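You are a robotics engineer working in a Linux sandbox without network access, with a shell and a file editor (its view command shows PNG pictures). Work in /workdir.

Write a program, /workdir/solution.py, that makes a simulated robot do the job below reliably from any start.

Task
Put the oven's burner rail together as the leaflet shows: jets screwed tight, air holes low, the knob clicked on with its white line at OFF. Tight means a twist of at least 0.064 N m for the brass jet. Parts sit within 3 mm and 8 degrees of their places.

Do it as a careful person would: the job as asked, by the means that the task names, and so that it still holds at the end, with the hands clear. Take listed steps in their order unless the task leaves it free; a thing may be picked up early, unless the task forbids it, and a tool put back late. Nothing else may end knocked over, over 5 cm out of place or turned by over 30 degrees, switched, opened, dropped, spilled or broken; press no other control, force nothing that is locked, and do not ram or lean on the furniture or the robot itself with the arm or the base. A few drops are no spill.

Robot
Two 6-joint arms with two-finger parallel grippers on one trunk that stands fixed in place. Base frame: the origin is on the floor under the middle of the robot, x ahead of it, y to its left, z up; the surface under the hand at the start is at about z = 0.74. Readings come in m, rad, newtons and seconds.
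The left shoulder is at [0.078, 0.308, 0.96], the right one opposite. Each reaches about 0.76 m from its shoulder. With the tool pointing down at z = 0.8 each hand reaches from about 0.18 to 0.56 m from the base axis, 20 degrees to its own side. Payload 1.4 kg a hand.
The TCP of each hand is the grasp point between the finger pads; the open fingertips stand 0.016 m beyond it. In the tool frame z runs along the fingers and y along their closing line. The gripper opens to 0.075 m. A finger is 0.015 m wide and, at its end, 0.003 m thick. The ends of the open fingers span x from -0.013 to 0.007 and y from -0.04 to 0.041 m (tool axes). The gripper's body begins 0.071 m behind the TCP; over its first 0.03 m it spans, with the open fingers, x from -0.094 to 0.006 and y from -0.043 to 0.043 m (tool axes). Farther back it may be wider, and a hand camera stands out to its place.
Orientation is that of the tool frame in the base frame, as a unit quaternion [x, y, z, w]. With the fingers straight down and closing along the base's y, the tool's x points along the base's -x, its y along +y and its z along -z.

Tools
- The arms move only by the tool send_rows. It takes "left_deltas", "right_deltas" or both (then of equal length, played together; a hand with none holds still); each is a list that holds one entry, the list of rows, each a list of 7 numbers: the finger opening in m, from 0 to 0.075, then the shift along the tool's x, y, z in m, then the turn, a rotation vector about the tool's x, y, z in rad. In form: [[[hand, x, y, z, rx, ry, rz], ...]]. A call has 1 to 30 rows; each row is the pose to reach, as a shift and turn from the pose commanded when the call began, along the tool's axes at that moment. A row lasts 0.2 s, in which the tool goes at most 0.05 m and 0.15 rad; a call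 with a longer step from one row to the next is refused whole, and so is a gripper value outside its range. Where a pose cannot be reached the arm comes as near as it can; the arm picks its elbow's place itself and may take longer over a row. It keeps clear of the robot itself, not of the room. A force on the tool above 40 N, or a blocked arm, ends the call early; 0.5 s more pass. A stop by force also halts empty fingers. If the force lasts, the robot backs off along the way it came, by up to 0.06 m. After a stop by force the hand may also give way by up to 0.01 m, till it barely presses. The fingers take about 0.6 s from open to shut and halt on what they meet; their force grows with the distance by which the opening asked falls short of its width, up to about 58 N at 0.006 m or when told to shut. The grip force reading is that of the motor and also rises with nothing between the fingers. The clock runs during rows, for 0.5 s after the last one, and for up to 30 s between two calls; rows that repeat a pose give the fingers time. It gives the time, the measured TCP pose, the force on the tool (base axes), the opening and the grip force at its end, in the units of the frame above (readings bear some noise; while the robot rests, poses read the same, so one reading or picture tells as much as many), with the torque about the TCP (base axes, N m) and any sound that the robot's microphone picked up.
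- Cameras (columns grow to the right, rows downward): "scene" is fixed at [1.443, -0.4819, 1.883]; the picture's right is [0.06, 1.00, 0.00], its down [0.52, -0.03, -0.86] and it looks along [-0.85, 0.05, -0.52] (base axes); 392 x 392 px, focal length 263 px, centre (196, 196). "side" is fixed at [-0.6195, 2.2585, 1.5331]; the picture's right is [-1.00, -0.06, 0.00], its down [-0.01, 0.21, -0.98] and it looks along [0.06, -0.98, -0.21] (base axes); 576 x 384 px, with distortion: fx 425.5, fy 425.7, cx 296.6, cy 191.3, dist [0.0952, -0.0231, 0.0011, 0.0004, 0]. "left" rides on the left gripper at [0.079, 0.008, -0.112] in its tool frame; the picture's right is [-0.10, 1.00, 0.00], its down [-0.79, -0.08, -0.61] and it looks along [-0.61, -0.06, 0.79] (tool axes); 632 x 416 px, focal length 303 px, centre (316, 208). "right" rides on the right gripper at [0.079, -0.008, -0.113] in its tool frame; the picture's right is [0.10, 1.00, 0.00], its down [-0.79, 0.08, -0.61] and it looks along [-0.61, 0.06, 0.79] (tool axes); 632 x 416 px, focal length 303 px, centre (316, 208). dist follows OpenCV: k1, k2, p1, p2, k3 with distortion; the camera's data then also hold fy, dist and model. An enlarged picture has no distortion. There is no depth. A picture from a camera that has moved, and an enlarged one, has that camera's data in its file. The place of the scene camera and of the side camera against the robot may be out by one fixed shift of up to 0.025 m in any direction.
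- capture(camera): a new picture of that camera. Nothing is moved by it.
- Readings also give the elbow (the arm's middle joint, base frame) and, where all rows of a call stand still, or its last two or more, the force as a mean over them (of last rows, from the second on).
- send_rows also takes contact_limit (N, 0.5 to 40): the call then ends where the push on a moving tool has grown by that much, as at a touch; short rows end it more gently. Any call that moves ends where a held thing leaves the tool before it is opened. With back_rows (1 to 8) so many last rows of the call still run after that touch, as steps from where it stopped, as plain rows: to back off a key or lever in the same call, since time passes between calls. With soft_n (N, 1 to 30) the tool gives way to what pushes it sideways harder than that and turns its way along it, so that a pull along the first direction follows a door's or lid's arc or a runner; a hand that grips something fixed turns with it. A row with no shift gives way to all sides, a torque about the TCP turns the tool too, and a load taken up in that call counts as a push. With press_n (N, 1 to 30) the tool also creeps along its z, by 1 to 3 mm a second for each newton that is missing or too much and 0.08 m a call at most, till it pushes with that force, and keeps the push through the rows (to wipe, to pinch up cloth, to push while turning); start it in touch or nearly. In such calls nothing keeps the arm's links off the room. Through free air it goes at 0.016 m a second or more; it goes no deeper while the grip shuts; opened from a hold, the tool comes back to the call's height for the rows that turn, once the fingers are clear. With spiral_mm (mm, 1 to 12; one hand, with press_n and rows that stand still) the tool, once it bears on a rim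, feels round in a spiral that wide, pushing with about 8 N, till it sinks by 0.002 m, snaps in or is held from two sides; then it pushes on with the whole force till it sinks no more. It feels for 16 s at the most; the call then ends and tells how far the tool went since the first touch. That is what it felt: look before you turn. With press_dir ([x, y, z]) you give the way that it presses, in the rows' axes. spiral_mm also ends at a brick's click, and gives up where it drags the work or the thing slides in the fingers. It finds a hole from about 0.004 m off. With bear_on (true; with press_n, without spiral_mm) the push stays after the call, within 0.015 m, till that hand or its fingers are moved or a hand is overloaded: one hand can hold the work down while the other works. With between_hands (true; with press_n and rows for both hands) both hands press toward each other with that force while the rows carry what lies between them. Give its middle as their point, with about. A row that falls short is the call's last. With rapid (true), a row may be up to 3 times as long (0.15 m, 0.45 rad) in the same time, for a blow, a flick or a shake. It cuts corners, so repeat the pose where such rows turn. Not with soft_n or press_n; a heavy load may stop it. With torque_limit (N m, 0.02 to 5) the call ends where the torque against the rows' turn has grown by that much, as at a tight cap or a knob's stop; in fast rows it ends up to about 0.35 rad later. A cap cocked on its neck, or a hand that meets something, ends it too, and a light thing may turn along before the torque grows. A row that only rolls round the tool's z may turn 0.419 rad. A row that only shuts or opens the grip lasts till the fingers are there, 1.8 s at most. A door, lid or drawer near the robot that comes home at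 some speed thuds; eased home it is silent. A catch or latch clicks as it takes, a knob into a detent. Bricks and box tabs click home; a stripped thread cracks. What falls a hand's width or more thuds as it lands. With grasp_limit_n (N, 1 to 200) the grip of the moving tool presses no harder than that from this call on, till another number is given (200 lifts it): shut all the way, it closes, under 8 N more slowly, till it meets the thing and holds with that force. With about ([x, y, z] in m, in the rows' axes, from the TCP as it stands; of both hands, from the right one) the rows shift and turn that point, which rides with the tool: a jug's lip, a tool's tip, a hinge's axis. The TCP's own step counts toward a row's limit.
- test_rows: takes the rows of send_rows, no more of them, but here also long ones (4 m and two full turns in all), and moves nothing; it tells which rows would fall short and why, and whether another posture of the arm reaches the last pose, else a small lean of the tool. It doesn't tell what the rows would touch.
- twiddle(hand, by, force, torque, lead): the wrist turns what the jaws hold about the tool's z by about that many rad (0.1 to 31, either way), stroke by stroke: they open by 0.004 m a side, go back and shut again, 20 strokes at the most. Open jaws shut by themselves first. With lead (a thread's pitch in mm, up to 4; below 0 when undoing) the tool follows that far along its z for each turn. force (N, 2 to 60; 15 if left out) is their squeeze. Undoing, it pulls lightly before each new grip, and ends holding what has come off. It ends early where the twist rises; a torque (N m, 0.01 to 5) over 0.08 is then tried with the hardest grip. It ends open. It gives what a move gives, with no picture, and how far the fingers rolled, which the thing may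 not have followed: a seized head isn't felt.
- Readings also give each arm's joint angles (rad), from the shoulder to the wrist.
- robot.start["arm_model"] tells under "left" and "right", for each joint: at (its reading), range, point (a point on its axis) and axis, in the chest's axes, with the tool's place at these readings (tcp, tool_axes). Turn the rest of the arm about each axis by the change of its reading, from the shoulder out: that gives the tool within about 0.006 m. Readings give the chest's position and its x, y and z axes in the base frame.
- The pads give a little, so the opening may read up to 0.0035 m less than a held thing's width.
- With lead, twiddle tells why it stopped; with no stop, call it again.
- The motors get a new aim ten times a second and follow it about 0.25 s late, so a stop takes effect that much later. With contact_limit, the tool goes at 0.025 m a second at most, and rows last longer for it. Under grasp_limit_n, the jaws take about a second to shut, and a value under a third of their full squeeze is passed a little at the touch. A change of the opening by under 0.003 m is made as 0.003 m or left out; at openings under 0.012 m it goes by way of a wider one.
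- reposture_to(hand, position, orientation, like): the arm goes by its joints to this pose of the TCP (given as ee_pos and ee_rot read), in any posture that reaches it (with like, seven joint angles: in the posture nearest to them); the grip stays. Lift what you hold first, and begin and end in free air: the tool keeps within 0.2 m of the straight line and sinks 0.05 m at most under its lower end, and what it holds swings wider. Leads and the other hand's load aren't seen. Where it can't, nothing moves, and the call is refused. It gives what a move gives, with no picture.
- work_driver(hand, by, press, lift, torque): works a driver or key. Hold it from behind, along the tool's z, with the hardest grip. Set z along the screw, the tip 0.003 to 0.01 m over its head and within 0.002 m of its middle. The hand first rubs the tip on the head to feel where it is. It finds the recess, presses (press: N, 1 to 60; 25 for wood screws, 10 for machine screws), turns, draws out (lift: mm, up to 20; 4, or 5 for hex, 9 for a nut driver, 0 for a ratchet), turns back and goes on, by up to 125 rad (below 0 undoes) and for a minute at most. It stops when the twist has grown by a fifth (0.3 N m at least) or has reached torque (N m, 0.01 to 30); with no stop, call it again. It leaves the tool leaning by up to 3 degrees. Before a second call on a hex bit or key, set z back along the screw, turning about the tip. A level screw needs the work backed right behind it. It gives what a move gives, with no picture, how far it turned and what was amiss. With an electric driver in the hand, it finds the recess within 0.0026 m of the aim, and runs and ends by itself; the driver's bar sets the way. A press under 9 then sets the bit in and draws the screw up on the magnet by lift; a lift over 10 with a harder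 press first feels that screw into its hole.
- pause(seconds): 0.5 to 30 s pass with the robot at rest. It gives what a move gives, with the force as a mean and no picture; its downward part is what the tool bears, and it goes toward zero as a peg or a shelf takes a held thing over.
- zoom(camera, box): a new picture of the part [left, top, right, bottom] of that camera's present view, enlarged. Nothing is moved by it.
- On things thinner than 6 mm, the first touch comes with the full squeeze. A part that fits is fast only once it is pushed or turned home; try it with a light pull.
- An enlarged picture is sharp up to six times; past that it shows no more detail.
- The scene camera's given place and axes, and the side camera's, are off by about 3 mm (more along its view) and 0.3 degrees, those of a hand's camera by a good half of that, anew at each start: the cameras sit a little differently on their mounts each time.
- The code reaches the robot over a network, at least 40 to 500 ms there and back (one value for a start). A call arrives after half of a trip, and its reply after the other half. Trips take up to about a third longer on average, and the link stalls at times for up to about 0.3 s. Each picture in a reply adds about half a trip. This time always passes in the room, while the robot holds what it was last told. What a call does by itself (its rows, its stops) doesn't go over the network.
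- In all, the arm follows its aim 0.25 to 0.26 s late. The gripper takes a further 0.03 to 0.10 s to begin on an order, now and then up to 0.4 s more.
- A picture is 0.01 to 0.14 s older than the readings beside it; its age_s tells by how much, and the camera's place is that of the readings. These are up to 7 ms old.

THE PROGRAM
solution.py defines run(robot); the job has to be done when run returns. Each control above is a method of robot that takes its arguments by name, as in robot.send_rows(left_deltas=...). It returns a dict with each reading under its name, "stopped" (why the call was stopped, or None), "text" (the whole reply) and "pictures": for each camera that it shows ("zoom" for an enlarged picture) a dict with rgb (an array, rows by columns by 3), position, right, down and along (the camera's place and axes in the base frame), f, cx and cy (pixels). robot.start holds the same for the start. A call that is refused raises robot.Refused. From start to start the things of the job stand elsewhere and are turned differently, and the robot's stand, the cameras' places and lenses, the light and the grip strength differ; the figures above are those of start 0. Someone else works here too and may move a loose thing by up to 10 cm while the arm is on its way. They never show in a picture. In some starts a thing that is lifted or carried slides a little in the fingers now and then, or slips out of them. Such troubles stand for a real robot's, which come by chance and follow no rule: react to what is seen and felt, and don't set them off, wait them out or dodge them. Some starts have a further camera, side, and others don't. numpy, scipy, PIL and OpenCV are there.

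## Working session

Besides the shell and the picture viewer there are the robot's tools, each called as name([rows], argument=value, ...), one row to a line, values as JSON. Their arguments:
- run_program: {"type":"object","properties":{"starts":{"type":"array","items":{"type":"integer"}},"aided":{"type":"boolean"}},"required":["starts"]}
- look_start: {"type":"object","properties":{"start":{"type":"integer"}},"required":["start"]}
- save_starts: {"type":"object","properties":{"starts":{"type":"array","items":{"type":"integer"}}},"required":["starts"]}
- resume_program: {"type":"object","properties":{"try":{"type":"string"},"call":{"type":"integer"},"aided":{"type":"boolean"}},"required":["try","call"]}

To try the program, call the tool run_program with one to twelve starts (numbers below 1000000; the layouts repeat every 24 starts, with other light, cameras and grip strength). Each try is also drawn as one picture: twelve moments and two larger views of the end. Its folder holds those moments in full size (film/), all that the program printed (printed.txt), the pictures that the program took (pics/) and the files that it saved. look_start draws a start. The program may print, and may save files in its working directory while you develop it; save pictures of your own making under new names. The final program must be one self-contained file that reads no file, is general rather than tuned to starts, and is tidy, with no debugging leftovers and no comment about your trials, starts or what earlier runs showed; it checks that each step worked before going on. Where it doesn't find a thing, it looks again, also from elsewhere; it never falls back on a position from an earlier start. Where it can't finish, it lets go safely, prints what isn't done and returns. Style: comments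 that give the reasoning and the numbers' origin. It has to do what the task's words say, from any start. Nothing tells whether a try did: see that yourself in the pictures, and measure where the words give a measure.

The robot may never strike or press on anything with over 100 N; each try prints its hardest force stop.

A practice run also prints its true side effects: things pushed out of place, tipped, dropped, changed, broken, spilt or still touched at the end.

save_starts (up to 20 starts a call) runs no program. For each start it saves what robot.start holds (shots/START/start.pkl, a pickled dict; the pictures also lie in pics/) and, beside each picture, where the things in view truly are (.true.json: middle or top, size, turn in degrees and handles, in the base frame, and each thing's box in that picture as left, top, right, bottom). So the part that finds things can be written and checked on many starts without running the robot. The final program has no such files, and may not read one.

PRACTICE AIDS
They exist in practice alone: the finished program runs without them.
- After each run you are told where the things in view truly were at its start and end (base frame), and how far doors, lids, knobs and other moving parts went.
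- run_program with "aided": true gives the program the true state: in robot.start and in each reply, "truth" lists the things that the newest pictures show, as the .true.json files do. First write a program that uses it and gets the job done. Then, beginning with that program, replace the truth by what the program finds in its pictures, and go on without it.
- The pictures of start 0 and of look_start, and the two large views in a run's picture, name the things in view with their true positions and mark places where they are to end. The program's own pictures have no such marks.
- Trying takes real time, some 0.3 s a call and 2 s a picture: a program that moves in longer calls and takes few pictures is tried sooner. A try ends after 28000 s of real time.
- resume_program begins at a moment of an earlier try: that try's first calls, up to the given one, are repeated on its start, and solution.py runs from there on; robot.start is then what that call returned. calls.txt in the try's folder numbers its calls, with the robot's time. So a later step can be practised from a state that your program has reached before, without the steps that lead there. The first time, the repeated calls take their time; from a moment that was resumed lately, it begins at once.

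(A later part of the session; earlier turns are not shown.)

```bash
cd /workdir; cat src/c_view.py
```

```text
# ---------------------------------------------------------------------------- seeing

RAY = np.geomspace(0.7, 110, 30)[:, None, None] * MM   # where a line of sight is tested
YELLOW = unit(np.array([1, 1, -2]))                    # in red, green and blue


def screened(X, eye, things):
    """Which points these things hide from an eye."""
    sight, screen = X + RAY * unit(eye - X), np.zeros(len(X), bool)
    for shape, pose in things:
        near = np.linalg.norm(sight - pose @ shape.mid, axis=-1) < shape.size
        if near.any():
            hidden = np.zeros(near.shape, bool)
            hidden[near] = shape.gap(pose.inv() @ sight[near]) < -0.1 * MM
            screen |= hidden.any(0)
    return screen


class View:
    """A picture with the true place of its camera, as well as that is known."""

    def __init__(self, picture, eye, hand, opening):
        self.rgb, self.eye, self.hand, self.opening = picture["rgb"], eye, hand, opening
        self.f, self.centre = picture["f"], np.array([picture["cx"], picture["cy"]]) - 0.5
        self.extent = np.array(self.rgb.shape[1::-1])
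        # In logarithms a step of colour is as high in shadow as in light; the 20 grey
        # levels keep the grain of black areas from counting.
        self.log = np.log(self.rgb.astype(np.float32) + 20)
        self.blurs = {}

    def blurred(self, sigma):
        if sigma not in self.blurs:
            self.blurs[sigma] = cv2.GaussianBlur(self.log, (0, 0), sigma)
        return self.blurs[sigma]

    def pixels(self, X):
        d = self.eye.inv() @ X
        return self.centre + self.f * d[..., :2] / np.maximum(d[..., 2:], MM)

    def pixel_size(self, point):
        return max((point - self.eye.p) @ self.eye.R[:, 2], 0.03) / self.f

    def rays(self, u):
        return np.concatenate([(u - self.centre) / self.f, np.ones(u.shape[:-1] + (1,))], -1) @ self.eye.R.T

    def on_plane(self, u, z):
        rays = self.rays(u)
        return self.eye.p + rays * (z - self.eye.p[2]) / np.minimum(rays[..., 2:], -1e-3)

    def sample(self, image, u):
        u = u.astype(np.float32)
        return cv2.remap(image, u[..., 0], u[..., 1], cv2.INTER_LINEAR, borderMode=cv2.BORDER_REPLICATE)

    def open_to(self, X, others=()):
        """Which points are in the picture and hidden neither by the fingers nor by others."""
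        u = self.pixels(X)
        seen = ((u > 4) & (u < self.extent - 5)).all(-1) & ~behind_hand(self.hand.inv() @ X, self.hand.inv() @ self.eye.p, self.opening)
        return seen & ~screened(X, self.eye.p, others)

    def outline(self, shape, pose, others=(), spacing=7):
        """Visible edge points in the shape's frame, their pixels and their normals in the picture."""
        step = spacing * self.pixel_size(pose @ shape.mid)
        points, tangents = shape.edges(pose.inv() @ self.eye.p, step)
        X = pose @ points
        u = self.pixels(X)
        run = self.pixels(pose @ (points + tangents * step / spacing)) - u
        keep = self.open_to(X, [(shape, pose), *others]) & (np.linalg.norm(run, axis=1) > 0.2)
        return points[keep], u[keep], unit(run[keep])[:, ::-1] * (1, -1)

    def find_edges(self, u, normals, reach, yellow):
        """Offset along each normal to the best edge within reach pixels, and that edge's height.
        At the points marked yellow, only the step in yellowness counts as height."""
        s = np.arange(-reach - 2, reach + 2.1, 0.5)
        image, profile = self.blurred(0.9 if reach < 7 else 1.6), 0
        for aside in (-2, 0, 2):
            at = (u + aside * normals[:, ::-1] * (1, -1))[:, None] + s[:, None] * normals[:, None]
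            profile = profile + self.sample(image, at) / 3
        steps, s = profile[:, 4:] - profile[:, :-4], s[2:-2]
        rise = np.linalg.norm(steps, axis=2)
        a, b, c = rise[:, :-2], rise[:, 1:-1], rise[:, 2:]
        height = np.where(yellow[:, None], ndimage.maximum_filter1d(np.abs(steps[:, 1:-1] @ YELLOW), 7), b)
        merit = np.sqrt(height) * ((b >= a) & (b > c)) * np.exp(-0.5 * (s[1:-1] / (0.8 * reach)) ** 2)
        k = np.arange(len(u)), merit.argmax(1)
        offset = s[1:-1][k[1]] + 0.25 * (a - c)[k] / np.minimum((a - 2 * b + c)[k], -1e-9)
        return offset, height[k] * (merit[k] > 0)


def edge_field(image, faint):
    """Direction of an image's edges, as a complex number of the doubled angle (so that light-dark and
    dark-light count alike). Its length is near 1 where the slope per pixel is well above faint."""
    g = (cv2.Sobel(image, -1, 1, 0) + 1j * cv2.Sobel(image, -1, 0, 1)) / 8
    return ((g * g).sum(2) / ((np.abs(g) ** 2).sum(2) + faint ** 2)).astype(np.complex64)


def shares(u, spacing):
    """How much each point of an outline counts. Rings seen edge-on heap their points on one
    line, which would otherwise outvote all the rest."""
    return 3 / np.maximum(KDTree(u).query_ball_point(u, 1.2 * spacing, return_length=True), 3)


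def grain(shape):
    """The step (m) in which a shape is sought."""
    return max(0.5 * MM, shape.size / 70)


def search(view, shape, guesses, spread, radius, others):
    """Slide the outline of each guess over the picture, up to radius (m) from where it is
    expected. Gives the guesses moved to their best match, best first."""
    mid = guesses[0] @ shape.mid
    scale = max(1.0, grain(shape) / view.pixel_size(mid))
    n = int(radius / view.pixel_size(mid) / scale) + 1
    small = cv2.resize(view.log, None, fx=1 / scale, fy=1 / scale, interpolation=cv2.INTER_AREA)
    field = np.pad(edge_field(cv2.GaussianBlur(small, (0, 0), 0.9), 0.05), n + 2)
    ranked, prior = [], np.linalg.inv(spread[:3, :3])
    for guess in guesses:
        _, u, normals = view.outline(shape, guess, others, spacing=2.5 * scale)
        total = np.zeros((2 * n + 1, 2 * n + 1), np.complex64)
        weights = shares(u, 2.5 * scale)
        for (col, row), normal, weight in zip(np.round((u + 0.5) / scale - 0.5).astype(int) + 2, normals, weights):
            total += field[row:row + 2 * n + 1, col:col + 2 * n + 1] * np.complex64(weight * complex(*normal) ** -2)
        row, col = np.unravel_index(total.real.argmax(), total.shape)
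        mid = guess @ shape.mid
        ray = view.rays(view.pixels(mid) + scale * np.array([col - n, row - n]))
        there = view.eye.p + ray * (ray @ prior @ (mid - view.eye.p)) / (ray @ prior @ ray)   # the likeliest point on it
        ranked.append((total.real.max() / (weights.sum() + 8), guess.shifted(there - mid)))
    return [pose for _, pose in sorted(ranked, key=lambda entry: -entry[0])]


class Fit:
    """A measured pose, its covariance, and the share of the outline that lies on edges."""

    def __init__(self, pose, cov=None, match=0.0, count=0):
        self.pose, self.cov, self.match, self.count = pose, cov, match, count


def fit(views, shape, guess, spread, reach, others=(), start=None):
    """Draw the outline of a shape onto the edges in the views, from the guess or another start within
    reach (m) of them. spread is the covariance of the guess; it holds what the pictures can't tell."""
    pose, prior = start or guess, np.linalg.inv(spread)
    for shrink in (1, 0.7, 0.5, 0.35, 0.2, 0.1, 0.1):
        rows = []
        for view in views:
            points, u, normals = view.outline(shape, pose, others)
            if len(points):
                size = view.pixel_size(pose @ shape.mid)
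                within = int(np.clip(reach * shrink / size, 3, 40))
                offset, height = view.find_edges(u, normals, within, shape.yellow(points))
                slopes = [((view.pixels(pose.nudged(e) @ points) - u) * normals).sum(1) / 1e-5 for e in 1e-5 * np.eye(6)]
                # Neighbouring points share their errors (0.4 px of grain, 0.12 mm of shape),
                # so each is given three times that.
                error = np.full(len(u), np.hypot(0.4, 0.12 * MM / size))
                rows.append(np.column_stack([*slopes, offset, height, error, np.maximum(within / 4, error), shares(u, 7)]))
        if sum(map(len, rows)) < 12:
            return Fit(guess)
        rows = np.concatenate(rows)
        A, (offset, height, error, slack, share) = rows[:, :6], rows[:, 6:].T
        clear = height ** 2 / (height ** 2 + 0.06 ** 2)
        step = np.zeros(6)
        for _ in range(5):
            weight = clear / (1 + ((offset - A @ step) / (1.5 * slack)) ** 2) ** 2 / (3 * error) ** 2
            cov = np.linalg.inv(A.T * weight @ A + prior)
            step = cov @ (A.T * weight @ offset - prior @ pose.minus(guess))
        pose = pose.nudged(step)
    on_edge = clear * np.exp(-0.5 * ((offset - A @ step) / (1.5 * error)) ** 2)
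    match = np.average(on_edge, weights=share)
    if shape in TUBES and abs(elevation(pose)) < 30 * DEG:   # any two parallel lines match its sides; its ends must too
        match = min(match, np.average(on_edge, weights=share * (unit(A[:, :3]) @ pose.R[:, 2]) ** 2 + 1e-9))
    # A thing of another size fits too, at another distance; so a long way from the guess counts against it.
    way = pose.minus(guess)
    return Fit(pose, cov, match - 0.01 * max(way @ prior @ way - 6, 0), len(rows))


def best_of(fits):
    return max(fits, key=lambda found: found.match)


def locate(view, shape, guesses, spread, radius, others=()):
    """The best Fit of a shape within radius (m) of some guesses."""
    return best_of(fit([view], shape, pose, spread, 3.5 * grain(shape), others)
                   for pose in search(view, shape, guesses, spread, radius, others)[:3])


def spread_of(shift_mm, turn_deg, axes=np.eye(3)):
    """A covariance from standard deviations along and about some axes."""
    Q = np.kron(np.eye(2), axes)
    return Q @ np.diag(np.r_[np.ones(3) * shift_mm * MM, np.ones(3) * turn_deg * DEG] ** 2) @ Q.T


def air_hole(view, shape, pose):
    """How far below a tube's middle an air hole shows, or 0. On the unrolled mantle it is a circle."""
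    cell, facing = 0.5 * MM, heading(pose.inv() @ view.eye.p)
    rim = np.array([level(facing + a) for a in np.arange(-1.15, 1.15, cell / shape.radius)]) * shape.radius
    heights = np.arange(AIR_HOLE - 8 * MM, shape.height - AIR_HOLE + 8 * MM, cell)
    X = pose @ (rim + UP * heights[:, None, None])
    field = edge_field(view.sample(view.blurred(0.9), view.pixels(X)), 0.02) * view.open_to(X.reshape(-1, 3)).reshape(X.shape[:2])
    rows, cols = np.mgrid[-10:11, -10:11] * cell
    ring = np.exp(-0.5 * ((np.hypot(rows, cols) - AIR_HOLE_RADIUS) / (0.7 * cell)) ** 2)
    score = signal.fftconvolve(field, ring / ring.sum() * np.exp(-2j * np.arctan2(rows, cols)), "same").real.max(1)
    near = np.abs(heights - heights[score.argmax()]) < 1.5 * cell
    below = shape.height / 2 - np.average(heights[near], weights=score[near] - score[near].min() + 1e-6)
    return below * (score.max() > 0.5 and abs(abs(below) - shape.height / 2 + AIR_HOLE) < 1.5 * MM)


def white_line(view, shape, pose):
    """How much more green than 3 mm to either side the red knob shows where its white line should be."""
    X = pose @ (np.array([[(x, y, 26.2) for y in range(5, 13)] for x in np.arange(-4.5, 4.6, 0.5)]) * MM)
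    green = view.sample(view.blurred(0.9), view.pixels(X))[..., 1]
    seen = view.open_to(X.reshape(-1, 3), [(shape, pose)]).reshape(green.shape).all(0)
    # Doubled, since the line is often in the hand's shadow.
    return 2 * max(((green[6:-6] - np.maximum(green[:-12], green[12:])) * seen).mean(1).max(), 0)


def mark_vote(view, shape, pose):
    """1 if a part's mark clearly shows where this pose has it, -1 if at the other end, else 0."""
    if shape.flip is None:
        return 0
    poses = pose, pose @ shape.flip
    if shape in TUBES:   # the short one's holes are just 1 mm off its middle; they are measured to 0.25 mm
        lead, least = air_hole(view, shape, pose), 0.4 * MM
    elif shape is JET:   # its marks are the bore and the cone, which make 0.1 to 0.25 of the outline's match
        here, there = (fit([view], shape, p, spread_of(2, 2), MM).match for p in poses)
        lead, least = here - there, 0.05
    else:
        here, there = (white_line(view, shape, p) for p in poses)
        lead, least = here - there, 0.2 + min(here, there)
    return int(np.sign(lead)) * (abs(lead) > least)


@functools.lru_cache(8)
def colours(view):
    """Masks of a whole picture. Yellowness (log green - log blue) is the same all over the wood,
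    in light and shade: 0.25 above that of the grey gripper. Brass lies 0.4 higher still."""
    log = cv2.GaussianBlur(np.log(view.rgb.astype(np.float32) + 8), (0, 0), 1.0)
    red, yellow, light = log[..., 0] - log[..., 1], log[..., 1] - log[..., 2], log[..., 1]
    u = np.mgrid[2:view.extent[0]:4, 2:view.extent[1]:4].T
    far = view.eye.p + 0.3 * unit(view.rays(u)).reshape(-1, 3)
    hand = behind_hand(view.hand.inv() @ far, view.hand.inv() @ view.eye.p, view.opening).reshape(u.shape[:2])
    hand = cv2.resize(hand.astype(np.uint8), tuple(view.extent)) > 0
    above_grey = yellow - np.median(yellow[hand])
    wood = (above_grey > 0.1) & (above_grey < 0.5) & ~hand
    wood |= not wood.any()
    red, yellow, light = (x - np.median(x[wood]) for x in (red, yellow, light))
    clear = ~ndimage.binary_dilation(hand, iterations=6)
    glare = (view.rgb[..., 0] > 240) & (above_grey > 0.03) & (yellow < 0)   # overexposed wood loses its colour
    wood = ((np.abs(yellow) < 0.11) & (np.abs(red) < 0.15) | glare) & ~hand
    return {"wood": wood, "not wood": ~wood, "clear": clear,
            "brass": (yellow > 0.22) & (red < 0.45), "red": (red > 0.4) & (yellow < 0.15),
            "grey": (yellow < -0.11) & (red < 0.1) & (light < -0.25)}


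def silhouette(view, solids, pose, rim):
    """Mask of a thing in a picture, widened by rim (m)."""
    mask = np.zeros(view.rgb.shape[:2], np.uint8)
    for solid in solids:
        X = pose @ solid.skin()
        if ((view.eye.inv() @ X)[:, 2] > 0.02).all():
            hull = cv2.convexHull(view.pixels(X).astype(np.int32))
            cv2.fillConvexPoly(mask, hull, 1)
            cv2.polylines(mask, [hull], True, 1, 1 + int(2 * rim / view.pixel_size(X.mean(0))))
    return mask > 0


def blobs(view, colour, things, sizes):
    """The pixels of each patch of a colour that no known thing explains, that lies among wood
    or known things, and that is from sizes[0] to sizes[1] (m) long."""
    masks = colours(view)
    known = erased = np.zeros(view.rgb.shape[:2], bool)
    for shape, pose in things:
        known = known | silhouette(view, shape.solids, pose, 5 * MM)
        # On the rail's dark plate, brass and red still stand out.
        erased = erased | silhouette(view, shape.solids[shape is RAIL and colour in ("brass", "red"):], pose, 5 * MM)
    mask = ndimage.binary_closing(masks[colour] & masks["clear"] & ~erased, iterations=2)
    labels, count = ndimage.label(ndimage.binary_opening(ndimage.binary_fill_holes(mask)))
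    for label in range(1, count + 1):
        blob = labels == label
        u = np.argwhere(blob)[:, ::-1].astype(float)
        point = view.on_plane(u.mean(0), TABLE + 0.02)
        length = np.ptp(u, axis=0).max() * view.pixel_size(point)
        if sizes[0] < length < sizes[1] and 0.1 < point[0] < 0.85 and -0.55 < point[1] < 0.75:
            around = ndimage.binary_dilation(blob, iterations=8) & ~ndimage.binary_dilation(blob, iterations=3) & masks["clear"]
            if not things or (masks["wood"] | known)[around].mean() > 0.5:
                yield u


def mouths(view, things, least):
    """Pixels at which the dark bore of an upright tube may show. Steel mirrors the wood, so colour
    doesn't find it; but redrawn as seen from above, the bore is a dark circle of known size. least: the
    share of that circle that must be an edge from dark to light."""
    cell, bore = 1.5 * MM, 9.4 * MM
    X = np.array([0.12, -0.5, TABLE + 0.06]) + cell * np.moveaxis(np.mgrid[:450, :800, :1][..., 0], 0, -1)
    u = view.pixels(X)
    clear = colours(view)["clear"].copy()
    for shape, pose in things:
        if shape is not RAIL:
            clear &= ~silhouette(view, shape.solids, pose, 3 * MM)
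    flat = view.sample(view.blurred(0.9), u).mean(-1)
    slope = np.array(np.gradient(flat))
    slope /= np.hypot(np.hypot(*slope), 0.04)
    offsets = np.mgrid[-9:10, -9:10] * cell
    ring = np.exp(-0.5 * ((np.hypot(*offsets) - bore) / (0.6 * cell)) ** 2)
    score = sum(cv2.filter2D(g, -1, ring * d / bore / ring.sum()) for g, d in zip(slope, offsets))
    score *= view.sample(clear.astype(np.float32), u) * ((u > 0) & (u < view.extent)).all(-1)
    peaks = (score > least) & (score == ndimage.maximum_filter(score, 15))
    return u[peaks]


def spun(shape, pose):
    """A pose and, where that shows, the same turned about its axis by up to 40 degrees."""
    return [pose] if shape.round else [pose @ Pose(R=turn(UP * a * DEG)) for a in range(-40, 41, 8)]


def lying_at(shape, rests, spot):
    """The poses in which a part may rest at a spot: every 10 degrees of heading, where that shows."""
    return [shape.resting(spot, turn(UP * a) @ turn(EY * (np.pi / 2 - rise)) @ turn(UP * spin)) for rise, spin in rests
            for a in ([0] if shape.round and abs(rise) > 1.5 else np.arange(0, 180 if shape in TUBES else 360, 10) * DEG)]
```

```bash
cd /workdir; cat src/d_arm.py src/e_world.py
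```

```text
# ---------------------------------------------------------------------------- the arms

JOINTS = [0, 1, 3, 4, 5, 6]      # entry 2 of the seven readings never moves
# Measured on the arm: the joints' springs (N m/rad); how far each joint trails its aim before it
# overcomes its friction, and how far it sags (rad), with the hand 0.3 m and 0.6 m from the shoulder.
STIFFNESS = np.array([80, 80, 80, 10, 10, 10])
PLAY = np.array([[5, 17, 14, 10, 10, 9], [6, 25, 18, 15, 12, 10]]) * 1e-3
SAG = np.array([[0, 2.5, 3.5, -1, 0, 0], [0, 3.3, 6.5, -1, 0, 0]]) * 1e-3
# A shake's first swing, in units of the play. Signs and sizes are such that the TCP stays nearly still.
SWING = np.array([2.3, 1.85, -2.4, 2.4, 2.3, 2.3])


class Mishap(Exception):
    """A step didn't work out; the job looks again and tries anew."""


def pointing(azimuth, tilt):
    """Hand orientation: fingers tilted from straight down toward the azimuth, with the
    camera on the opposite side and the closing line level."""
    return turn(UP * azimuth) @ turn(-EY * tilt) @ np.diag([-1.0, 1.0, -1.0])


class Kinematics:
    """The arm of arm_model: a yaw joint, three parallel pitch joints, a side swing, a roll."""

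    def __init__(self, start, side):
        model, chest = start["arm_model"][side], np.array(start["chest position"])
        self.at, self.limits = np.array(model["at"])[JOINTS], np.array(model["range"])[JOINTS]
        self.points, self.axes = np.array(model["point"])[JOINTS] + chest, unit(np.array(model["axis"])[JOINTS])
        self.tool = Pose(model["tcp"] + chest, Rotation.from_matrix(np.array(model["tool_axes"]).T).as_matrix())
        self.base, pitch, swing, roll = self.points[0], self.axes[1], self.axes[4], self.axes[5]
        self.out = np.cross(pitch, UP)
        wrist = self.points[5] + roll * ((self.points[4] - self.points[5]) @ roll)
        self.wrist = self.tool.inv() @ wrist
        # The pitch joints work in one plane; there, points are written as up + i * outward.
        flat = [(x - self.base) @ (UP + 1j * self.out) for x in (*self.points[1:4], wrist)]
        self.shoulder, self.links = flat[0], np.diff(flat)
        self.frame = np.array([pitch, swing, np.cross(pitch, swing)]).T
        self.roll_sign = np.sign(self.frame[:, 2] @ roll)
        self.swing_zero = np.arcsin(self.roll_sign * roll @ pitch)
        self.to_frame = self.tool.R.T @ turn(swing * self.swing_zero) @ self.frame

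    def forward(self, q):
        """The tool's pose and its Jacobian."""
        chain, axes, points = Pose(), [], []
        for axis, point, R in zip(self.axes, self.points, turn(self.axes * (q - self.at)[:, None])):
            axes.append(chain.R @ axis)
            points.append(chain @ point)
            chain = chain @ Pose(point - R @ point, R)
        pose = chain @ self.tool
        return pose, np.vstack([np.cross(axes, pose.p - points).T, np.transpose(axes)])

    def inverse(self, pose):
        """Joint angles for a pose, elbow up; None if it is too far."""
        w = pose @ self.wrist - self.base
        yaw = wrap(heading(w) - heading(self.out))
        M = self.frame.T @ turn(-yaw * UP) @ pose.R @ self.to_frame
        pitch, swing, roll = np.arctan2(-M[1, 2], M[2, 2]), np.arcsin(np.clip(M[0, 2], -1, 1)), np.arctan2(-M[0, 1], M[0, 0])
        a, b, c = self.links
        target = w[2] + 1j * np.hypot(w[0], w[1]) - c * np.exp(1j * pitch) - self.shoulder
        cos = (abs(target) ** 2 - abs(a) ** 2 - abs(b) ** 2) / (2 * abs(a) * abs(b))
        if abs(cos) > 1:
            return None
        elbow = np.arccos(cos) - np.angle(b / a)
        shoulder = np.angle(target / (a + b * np.exp(1j * elbow)))
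        q = self.at + (yaw * self.axes[0, 2], shoulder, elbow, pitch - shoulder - elbow, swing - self.swing_zero, roll * self.roll_sign)
        q[5] = wrap(q[5])
        return q

    def leeway(self, q):
        """Angle to the nearest joint limit. The controller falls short with the elbow under
        0.4 rad from straight; the last three bounds were fitted to where it reports that the
        arm would meet the robot's body."""
        if q is None:
            return -1.0
        return min((q - self.limits[:, 0]).min(), (self.limits[:, 1] - q).min(), (q[2] - 0.4) / 2,
                   2.6 - q[2] + min(q[1], 0), 2.6 - q[:3] @ (1, 0.6, 0.65), 1.25 - q[0])

    def within_limits(self, q):
        return np.clip(q, self.limits[:, 0] + 0.01, self.limits[:, 1] - 0.01)


class Calibration:
    """Kalman filter for how far each hand truly is from its readings, and for where the rail
    lies. The rail lies level on the table, so each sight of it tells about both."""

    # Per arm: joint offsets, their change per rad, the pitch joints' sag, a shift of the tool.
    PRIOR = np.r_[np.array([0.7, 1.5, 1.5, 2, 1.5, 3.5]) * DEG, np.full(6, 0.7 * DEG), np.full(3, 1 * DEG), np.full(3, 2 * MM)]
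    REST = spread_of(1.5, 0.5)   # what this model leaves unexplained
    SLOT = {"left": slice(3, 21), "right": slice(21, 39)}

    def __init__(self):
        self.state = np.zeros(39)
        self.cov = np.diag(np.r_[0, 0, 0, self.PRIOR, self.PRIOR] ** 2)
        self.rail, self.sighted = None, set()

    def basis(self, arm, q):
        pose, J = arm.kin.forward(q)
        bend = np.cumsum(q[1:4])
        sag = np.r_[np.sin(bend[0]) - 0.5, np.sin(bend[1]) - 0.9, np.tanh(3 * (2.7 - bend[2]))]
        return np.hstack([J, J * (q - (0.3, 0.5, 1.5, 0.8, 1.6, 0)), J[:, 1:4] * sag, np.vstack([pose.R, np.zeros((3, 3))])])

    def error(self, arm, q):
        return self.basis(arm, q) @ self.state[self.SLOT[arm.side]]

    def release_rail(self, pose):
        """The rail is first seen at about this pose, or has moved there."""
        self.rail = Pose((*pose.p[:2], TABLE), turn(UP * heading(pose.R[:, 0])))
        self.cov[:3], self.cov[:, :3] = 0, 0
        self.cov[:3, :3] = np.diag([0.05, 0.05, 0.3]) ** 2

    def expect(self, arm):
        """How a sight of the rail from the arm's present pose depends on the state, and its covariance."""
        lever = np.eye(6)
        lever[:3, 3:] = np.cross(self.rail.p - arm.pose.p, np.eye(3))
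        H = np.zeros((6, len(self.state)))
        H[:, self.SLOT[arm.side]] = lever @ self.basis(arm, arm.q)
        H[(0, 1, 5), (0, 1, 2)] = -1
        return H, H @ self.cov @ H.T + lever @ self.REST @ lever.T

    def observe(self, arm, seen):
        """Take in a Fit of the rail from the arm's present pose."""
        self.sighted.add(arm.side)
        miss = None if self.rail is None else self.rail.minus(seen.pose)
        if miss is None or miss @ np.linalg.solve(self.expect(arm)[1] + seen.cov, miss) > 30:
            self.release_rail(seen.pose)
        (H, spread), miss = self.expect(arm), self.rail.minus(seen.pose)
        gain = self.cov @ H.T @ np.linalg.inv(spread + seen.cov)
        self.state += gain @ miss
        self.cov -= gain @ H @ self.cov
        self.rail = self.rail.nudged(np.r_[self.state[:2], 0, 0, 0, self.state[2]])
        self.state[:3] = 0


class Arm:
    """One arm, moved in true poses; `read` and `aim` are in the motors' own terms."""

    def __init__(self, robot, side, calibration):
        self.robot, self.side, self.calibration = robot, side, calibration
        self.kin = Kinematics(robot.start, side)
        self.snapped = False   # whether a click has been heard
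        self.still = True
        self.take(robot.start)
        self.aim, self.grip = self.read, 0.075
        self.load, self.trim = 0.0, np.zeros(6)   # weight in the fingers (N); what SAG has been seen to leave out
        picture = robot.start["pictures"][side]
        self.mount = self.read.inv() @ camera_pose(picture)
        self.lens = {key: picture[key] for key in ("f", "cx", "cy")} | {"rgb": picture["rgb"]}

    def take(self, reply):
        self.reply = reply
        self.snapped |= "snap" in reply.get("text", "")
        self.read = Pose(reply[self.side + "_ee_pos"], Rotation.from_quat(reply[self.side + "_ee_rot"]).as_matrix())
        self.q = np.array(reply[self.side + "_joint angles"])[JOINTS]
        self.opening = reply[self.side + "_opening"]
        self.force = np.array(reply[self.side + "_contact_force"])
        self.torque = np.array(reply[self.side + "_torque"])

    @property
    def pose(self):
        return self.read.nudged(self.calibration.error(self, self.q))

    def joints_for(self, pose):
        """Readings at which the hand truly has this pose; None if out of reach."""
        q = self.kin.inverse(pose)
        for _ in range(2):
            if q is not None:
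                q = self.kin.inverse(pose.nudged(-self.calibration.error(self, q)))
        return q

    def reach(self, pose):
        q = self.joints_for(pose)
        if q is None:
            raise Mishap("the way is out of reach")
        return self.kin.within_limits(q)

    def pose_at(self, q):
        return self.kin.forward(q)[0].nudged(self.calibration.error(self, q))

    def send(self, aims, **options):
        """Play rows that go through these aims. Gives whether the torque limit ended them."""
        for first in range(0, len(aims), 30):
            chunk = aims[first:first + 30]
            steps = [self.aim.inv() @ aim for aim in chunk]
            rows = [[self.grip, *step.p.tolist(), *turn_vector(step.R).tolist()] for step in steps]
            try:
                reply = self.robot.send_rows(**{self.side + "_deltas": [rows]}, **options)
            except self.robot.Refused as refusal:
                raise Mishap(f"rows were refused: {refusal}") from None
            self.take(reply)
            self.aim, self.still = chunk[-1], False
            stop = reply["stopped"] or "out of reach" in reply["text"] and "the arm fell short"
            if stop:
                self.aim_anew()
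                if "torque grew" in stop:
                    return True
                raise Mishap(stop)
        return False

    def rest(self):
        """When a call returns, the soft arm is still creeping by a millimetre or more."""
        if not self.still:
            self.take(self.robot.pause(seconds=0.6))
            self.still = True

    def aim_anew(self):
        """Rows count from the robot's aim, and after a stop that lies some degrees from the
        reading. A move to where the hand already is makes it known again."""
        self.aim = self.read
        with contextlib.suppress(self.robot.Refused):
            self.take(self.robot.reposture_to(hand=self.side, position=self.read.p.tolist(), like=self.reply[self.side + "_joint angles"],
                                              orientation=Rotation.from_matrix(self.read.R).as_quat().tolist()))

    def aims_for(self, qs, step=0.04):
        """Aims for a row of joint vectors, with more put in where a row would be too long."""
        # The model is tied to the readings here, so that its small errors drop out.
        here = self.kin.inverse(self.aim)
        aims, last, last_q = [], self.aim, self.q if here is None else here
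        for q in map(self.kin.within_limits, qs):
            far = self.kin.forward(q)[0].minus(last)
            n = int(max(np.linalg.norm(far[:3]) / step, np.linalg.norm(far[3:]) / 0.125)) + 1
            aims += [self.kin.forward(last_q + (q - last_q) * k / n)[0] for k in range(1, n + 1)]
            last, last_q = aims[-1], q
        return aims

    def braced(self, q, push=0.0):
        """The joints' aims that hold them at q while the pads push down with a force (N), and
        their play there. An aim that merely lay lower would swing the soft wrist aside."""
        pose, J = self.kin.forward(q)
        far = np.clip(np.linalg.norm((pose.p - self.kin.base)[:2]) / 0.3 - 1, 0, 1)
        force = UP * (self.load - push)
        lead = J.T @ np.r_[force, np.cross(pose.R @ PAD, force)] / STIFFNESS
        return q + lead - self.trim - (1 - far, far) @ SAG, (1 - far, far) @ PLAY

    def follow(self, qs, push=0.0, **options):
        """Go through joint vectors, each joint's aim leading by what its friction holds it back.
        A downward push (N) is taken off again at the end."""
        leads = 0.85 * np.clip(np.diff([self.kin.inverse(self.read), *qs], axis=0) / 0.004, -1, 1)
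        aims = [self.braced(q, push) for q in qs] + [self.braced(qs[-1])] * (2 if push else 1)
        return self.send(self.aims_for([q + play * leads[min(k, len(qs) - 1)] for k, (q, play) in enumerate(aims)]), **options)

    def straight(self, goal, step=0.02, start=None):
        """Joint vectors along the straight way to a true pose."""
        start = start or self.pose
        way = goal.minus(start)
        n = int(max(np.linalg.norm(way[:3]) / step, np.linalg.norm(way[3:]) / 0.12)) + 1
        return [self.reach(start.nudged(way * k / n)) for k in range(1, n + 1)]

    def settle(self, goal, across=np.inf, height=np.inf):
        """Come to rest at a true pose in free air; try again while more than across or height (m) off.
        Friction would leave the hand up to 10 mm short. Aims that swing to and fro by a little more
        than the play, and less each time, centre the joints to about a millimetre."""
        for _ in range(5):
            *way, q = self.straight(goal, 0.012)
            aim, play = self.braced(q)
            swings = [aim + play * (SWING + (1.15 * np.sign(SWING) - SWING) * k / 7) * (-1) ** k for k in range(8) for _ in range(2)]
            self.send(self.aims_for([self.braced(x)[0] for x in way] + [aim, *swings, aim]))
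            self.rest()
            off = self.pose.p - goal.p
            DEBUG('settle', self, goal, q)
            self.trim += 0.25 * np.clip(self.kin.inverse(self.read) - q, -0.02, 0.02)
            excess = max(np.hypot(*off[:2]) - across, abs(off[2]) - height)
            if excess < 0:
                break
        if excess > 2.5 * MM:
            raise Mishap("the hand doesn't come to its place")

    def press(self, stages):
        """Push down through stages of (true pose, force in N). The shake lets the joints give way to
        whatever guides the part. The push is taken off at the end, so nothing springs when the fingers open."""
        qs = []
        for pose, push in stages:
            aim, play = self.braced(self.reach(pose), push)
            qs += [aim + 0.85 * play * SWING * sign for sign in (1, 1, -1, -1)]
        rest = self.braced(self.reach(pose))[0]
        self.send(self.aims_for([*qs, aim, aim, rest, rest]))

    def set_grip(self, opening, force=None):
        self.grip = float(opening)
        return self.send([self.aim], **({"grasp_limit_n": force} if force else {}))

    def view_from(self, pose):
        """What a picture from this true pose would cover; it has no pixels of its own."""
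        return View(self.lens, pose @ self.mount, pose, self.opening)

    def look(self, point=None, radius=None):
        """A picture: whole, or enlarged to show radius (m) about a point."""
        self.rest()
        if point is None:
            picture = self.robot.capture(camera=self.side)["pictures"][self.side]
        else:
            whole = self.view_from(self.pose)
            # Past six times an enlargement shows no more detail.
            half = whole.extent / 2 * np.clip(radius / whole.pixel_size(point) / (whole.extent[1] / 2), 1 / 6, 1)
            mid = np.clip(whole.pixels(point), half, whole.extent - half)
            box = np.round(np.r_[mid - half, mid + half]).astype(int).tolist()
            picture = self.robot.zoom(camera=self.side, box=box)["pictures"]["zoom"]
        self.read = camera_pose(picture) @ self.mount.inv()
        return View(picture, self.pose @ self.mount, self.pose, self.opening)


def camera_pose(picture):
    axes = np.array([picture["right"], picture["down"], picture["along"]]).T
    return Pose(picture["position"], Rotation.from_matrix(axes).as_matrix())


# ---------------------------------------------------------------------------- what is where

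class Part:
    def __init__(self, shape, pose):
        self.shape, self.pose = shape, pose
        self.seat, self.circled = None, False   # circled: looked at from all sides, as it rests now
        self.votes = int(shape.flip is None)   # how many more views have borne the pose out than its flip

    @property
    def mid(self):
        return self.pose @ self.shape.mid

    def count(self, vote):
        self.votes = int(np.clip(self.votes + vote, -2, 2))


class World:
    """The rail, the parts, and a map of whatever else stands on the table."""

    CELL = 0.01
    CORNER = np.array([0.0, -0.7, TABLE])
    GRID = CORNER + CELL * np.moveaxis(np.mgrid[:95, :155, :34], 0, -1)

    def __init__(self, calibration):
        self.calibration, self.parts = calibration, []
        self.empty = np.zeros(self.GRID.shape[:3], bool)
        self.clutter = np.ones(self.GRID.shape[:3])   # distance from those other things
        self.table = None   # the hull of where the things first stood, which is table for sure

    @property
    def rail(self):
        return self.calibration.rail

    def things(self, but=None):
        parts = [(part.shape, part.pose) for part in self.parts if part is not but]
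        return parts if self.rail is None else [(RAIL, self.rail), *parts]

    def loose(self):
        return [part for part in self.parts if not part.seat]

    def assembly(self):
        """The rail with all that is on it, as one shape."""
        return Rail(Placed(part.shape, part.seat.pose(Pose())) for part in self.parts if part.seat)

    def floor(self, point):
        """Height of what a part at this place lies on: the table or the rail."""
        column = np.r_[point[:2], TABLE] + UP * np.arange(40)[:, None] * MM
        return column[np.flatnonzero(np.r_[True, RAIL.gap(self.rail.inv() @ column[1:]) <= 0])[-1], 2]

    def landing(self, view, u, height):
        """Where a part rests if a pixel shows the point that lies this high (m) in it."""
        for z in TABLE + np.array([38, 28, 9, 0]) * MM:   # bar, valve, plate, table
            spot = view.on_plane(u, z + height)
            if self.floor(spot) > z - 2 * MM:
                return np.r_[spot[:2], self.floor(spot)]

    def clutter_at(self, X):
        cells = np.clip(np.round((X - self.CORNER) / self.CELL).astype(int), 0, np.array(self.clutter.shape) - 1)
        return self.clutter[tuple(cells.T)]

    def carve(self, views):
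        """Where a line of sight ends on wood or on a known thing, it has met nothing else.
        Things stand on the table, so all above such a line is empty as well."""
        low = self.GRID[:, :, :18]
        for view in views:
            masks = colours(view)
            known = np.any([silhouette(view, shape.solids, pose, 7 * MM) for shape, pose in self.things()], axis=0)
            free = ndimage.binary_erosion(ndimage.binary_opening(~(masks["wood"] | known)) == 0, iterations=4) & masks["clear"]
            col, row = np.moveaxis(np.clip(view.pixels(low), 0, view.extent - 1).astype(int), -1, 0)
            self.empty[:, :, :18] |= free[row, col]
        # Only the leaflet behind the rail stands higher than that. It leans back by 35 degrees; 2 cells in 5 allow for 22.
        behind = (self.GRID[:, :, 0, 0] > self.rail.p[0]) & (np.abs(self.GRID[:, :, 0, 1] - self.rail.p[1]) < 0.3)
        self.empty[:, :, 17] |= ~behind
        for k in range(1, self.empty.shape[2]):
            self.empty[:, :, k] |= self.empty[:, :, k - 1]
            self.empty[1:, :, k] |= self.empty[:-1, :, k] & behind[1:] & (k > 2 and k % 5 in (1, 3))
        # Nearer or farther right than all the things, the table soon ends, and floor would pass for clutter.
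        points = np.concatenate([pose @ shape.skin for shape, pose in self.things()])[:, :2]
        inward = (self.GRID[..., :2] > np.minimum(points.min(0), self.rail.p[:2] - (0, 0.25))).all(-1)
        solid = ndimage.binary_opening(~self.empty & inward, np.ones((2, 2, 1)))
        self.table = Delaunay(points)
        self.clutter = (ndimage.distance_transform_edt(~solid) - 0.5) * self.CELL

    def rooms(self, X, needs):
        """How much more room than they need these points have: from the table, the clutter and each thing."""
        rooms = [(X[:, 2] - TABLE - needs).min(), (self.clutter_at(X) - needs).min()]
        for shape, pose in self.things():
            near = (np.linalg.norm(X - pose @ shape.mid, axis=1) < shape.size + 0.04) & (X[:, 2] < pose.p[2] + shape.height + 0.06)
            if near.any():
                rooms.append((shape.gap(pose.inv() @ X[near]) - needs[near]).min())
        return np.array(rooms)

    def hand_rooms(self, hand, opening, load=None):
        points, needs = hand_skin(round(opening / MM))
        if load is not None:
            points, needs = np.r_[points, load], np.r_[needs, np.zeros(len(load))]
        return self.rooms(hand @ points, needs)

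    def bare_spots(self, but=None):
        """Points of the table, and how far each is from any thing."""
        points = self.GRID[::2, ::2, 0].reshape(-1, 3)
        room = self.clutter[::2, ::2, 0].ravel() * (self.table.find_simplex(points[:, :2]) >= 0)
        for shape, pose in self.things(but):
            room = np.minimum(room, shape.gap(pose.inv() @ (points + UP * 8 * MM)))
        return points, room
```

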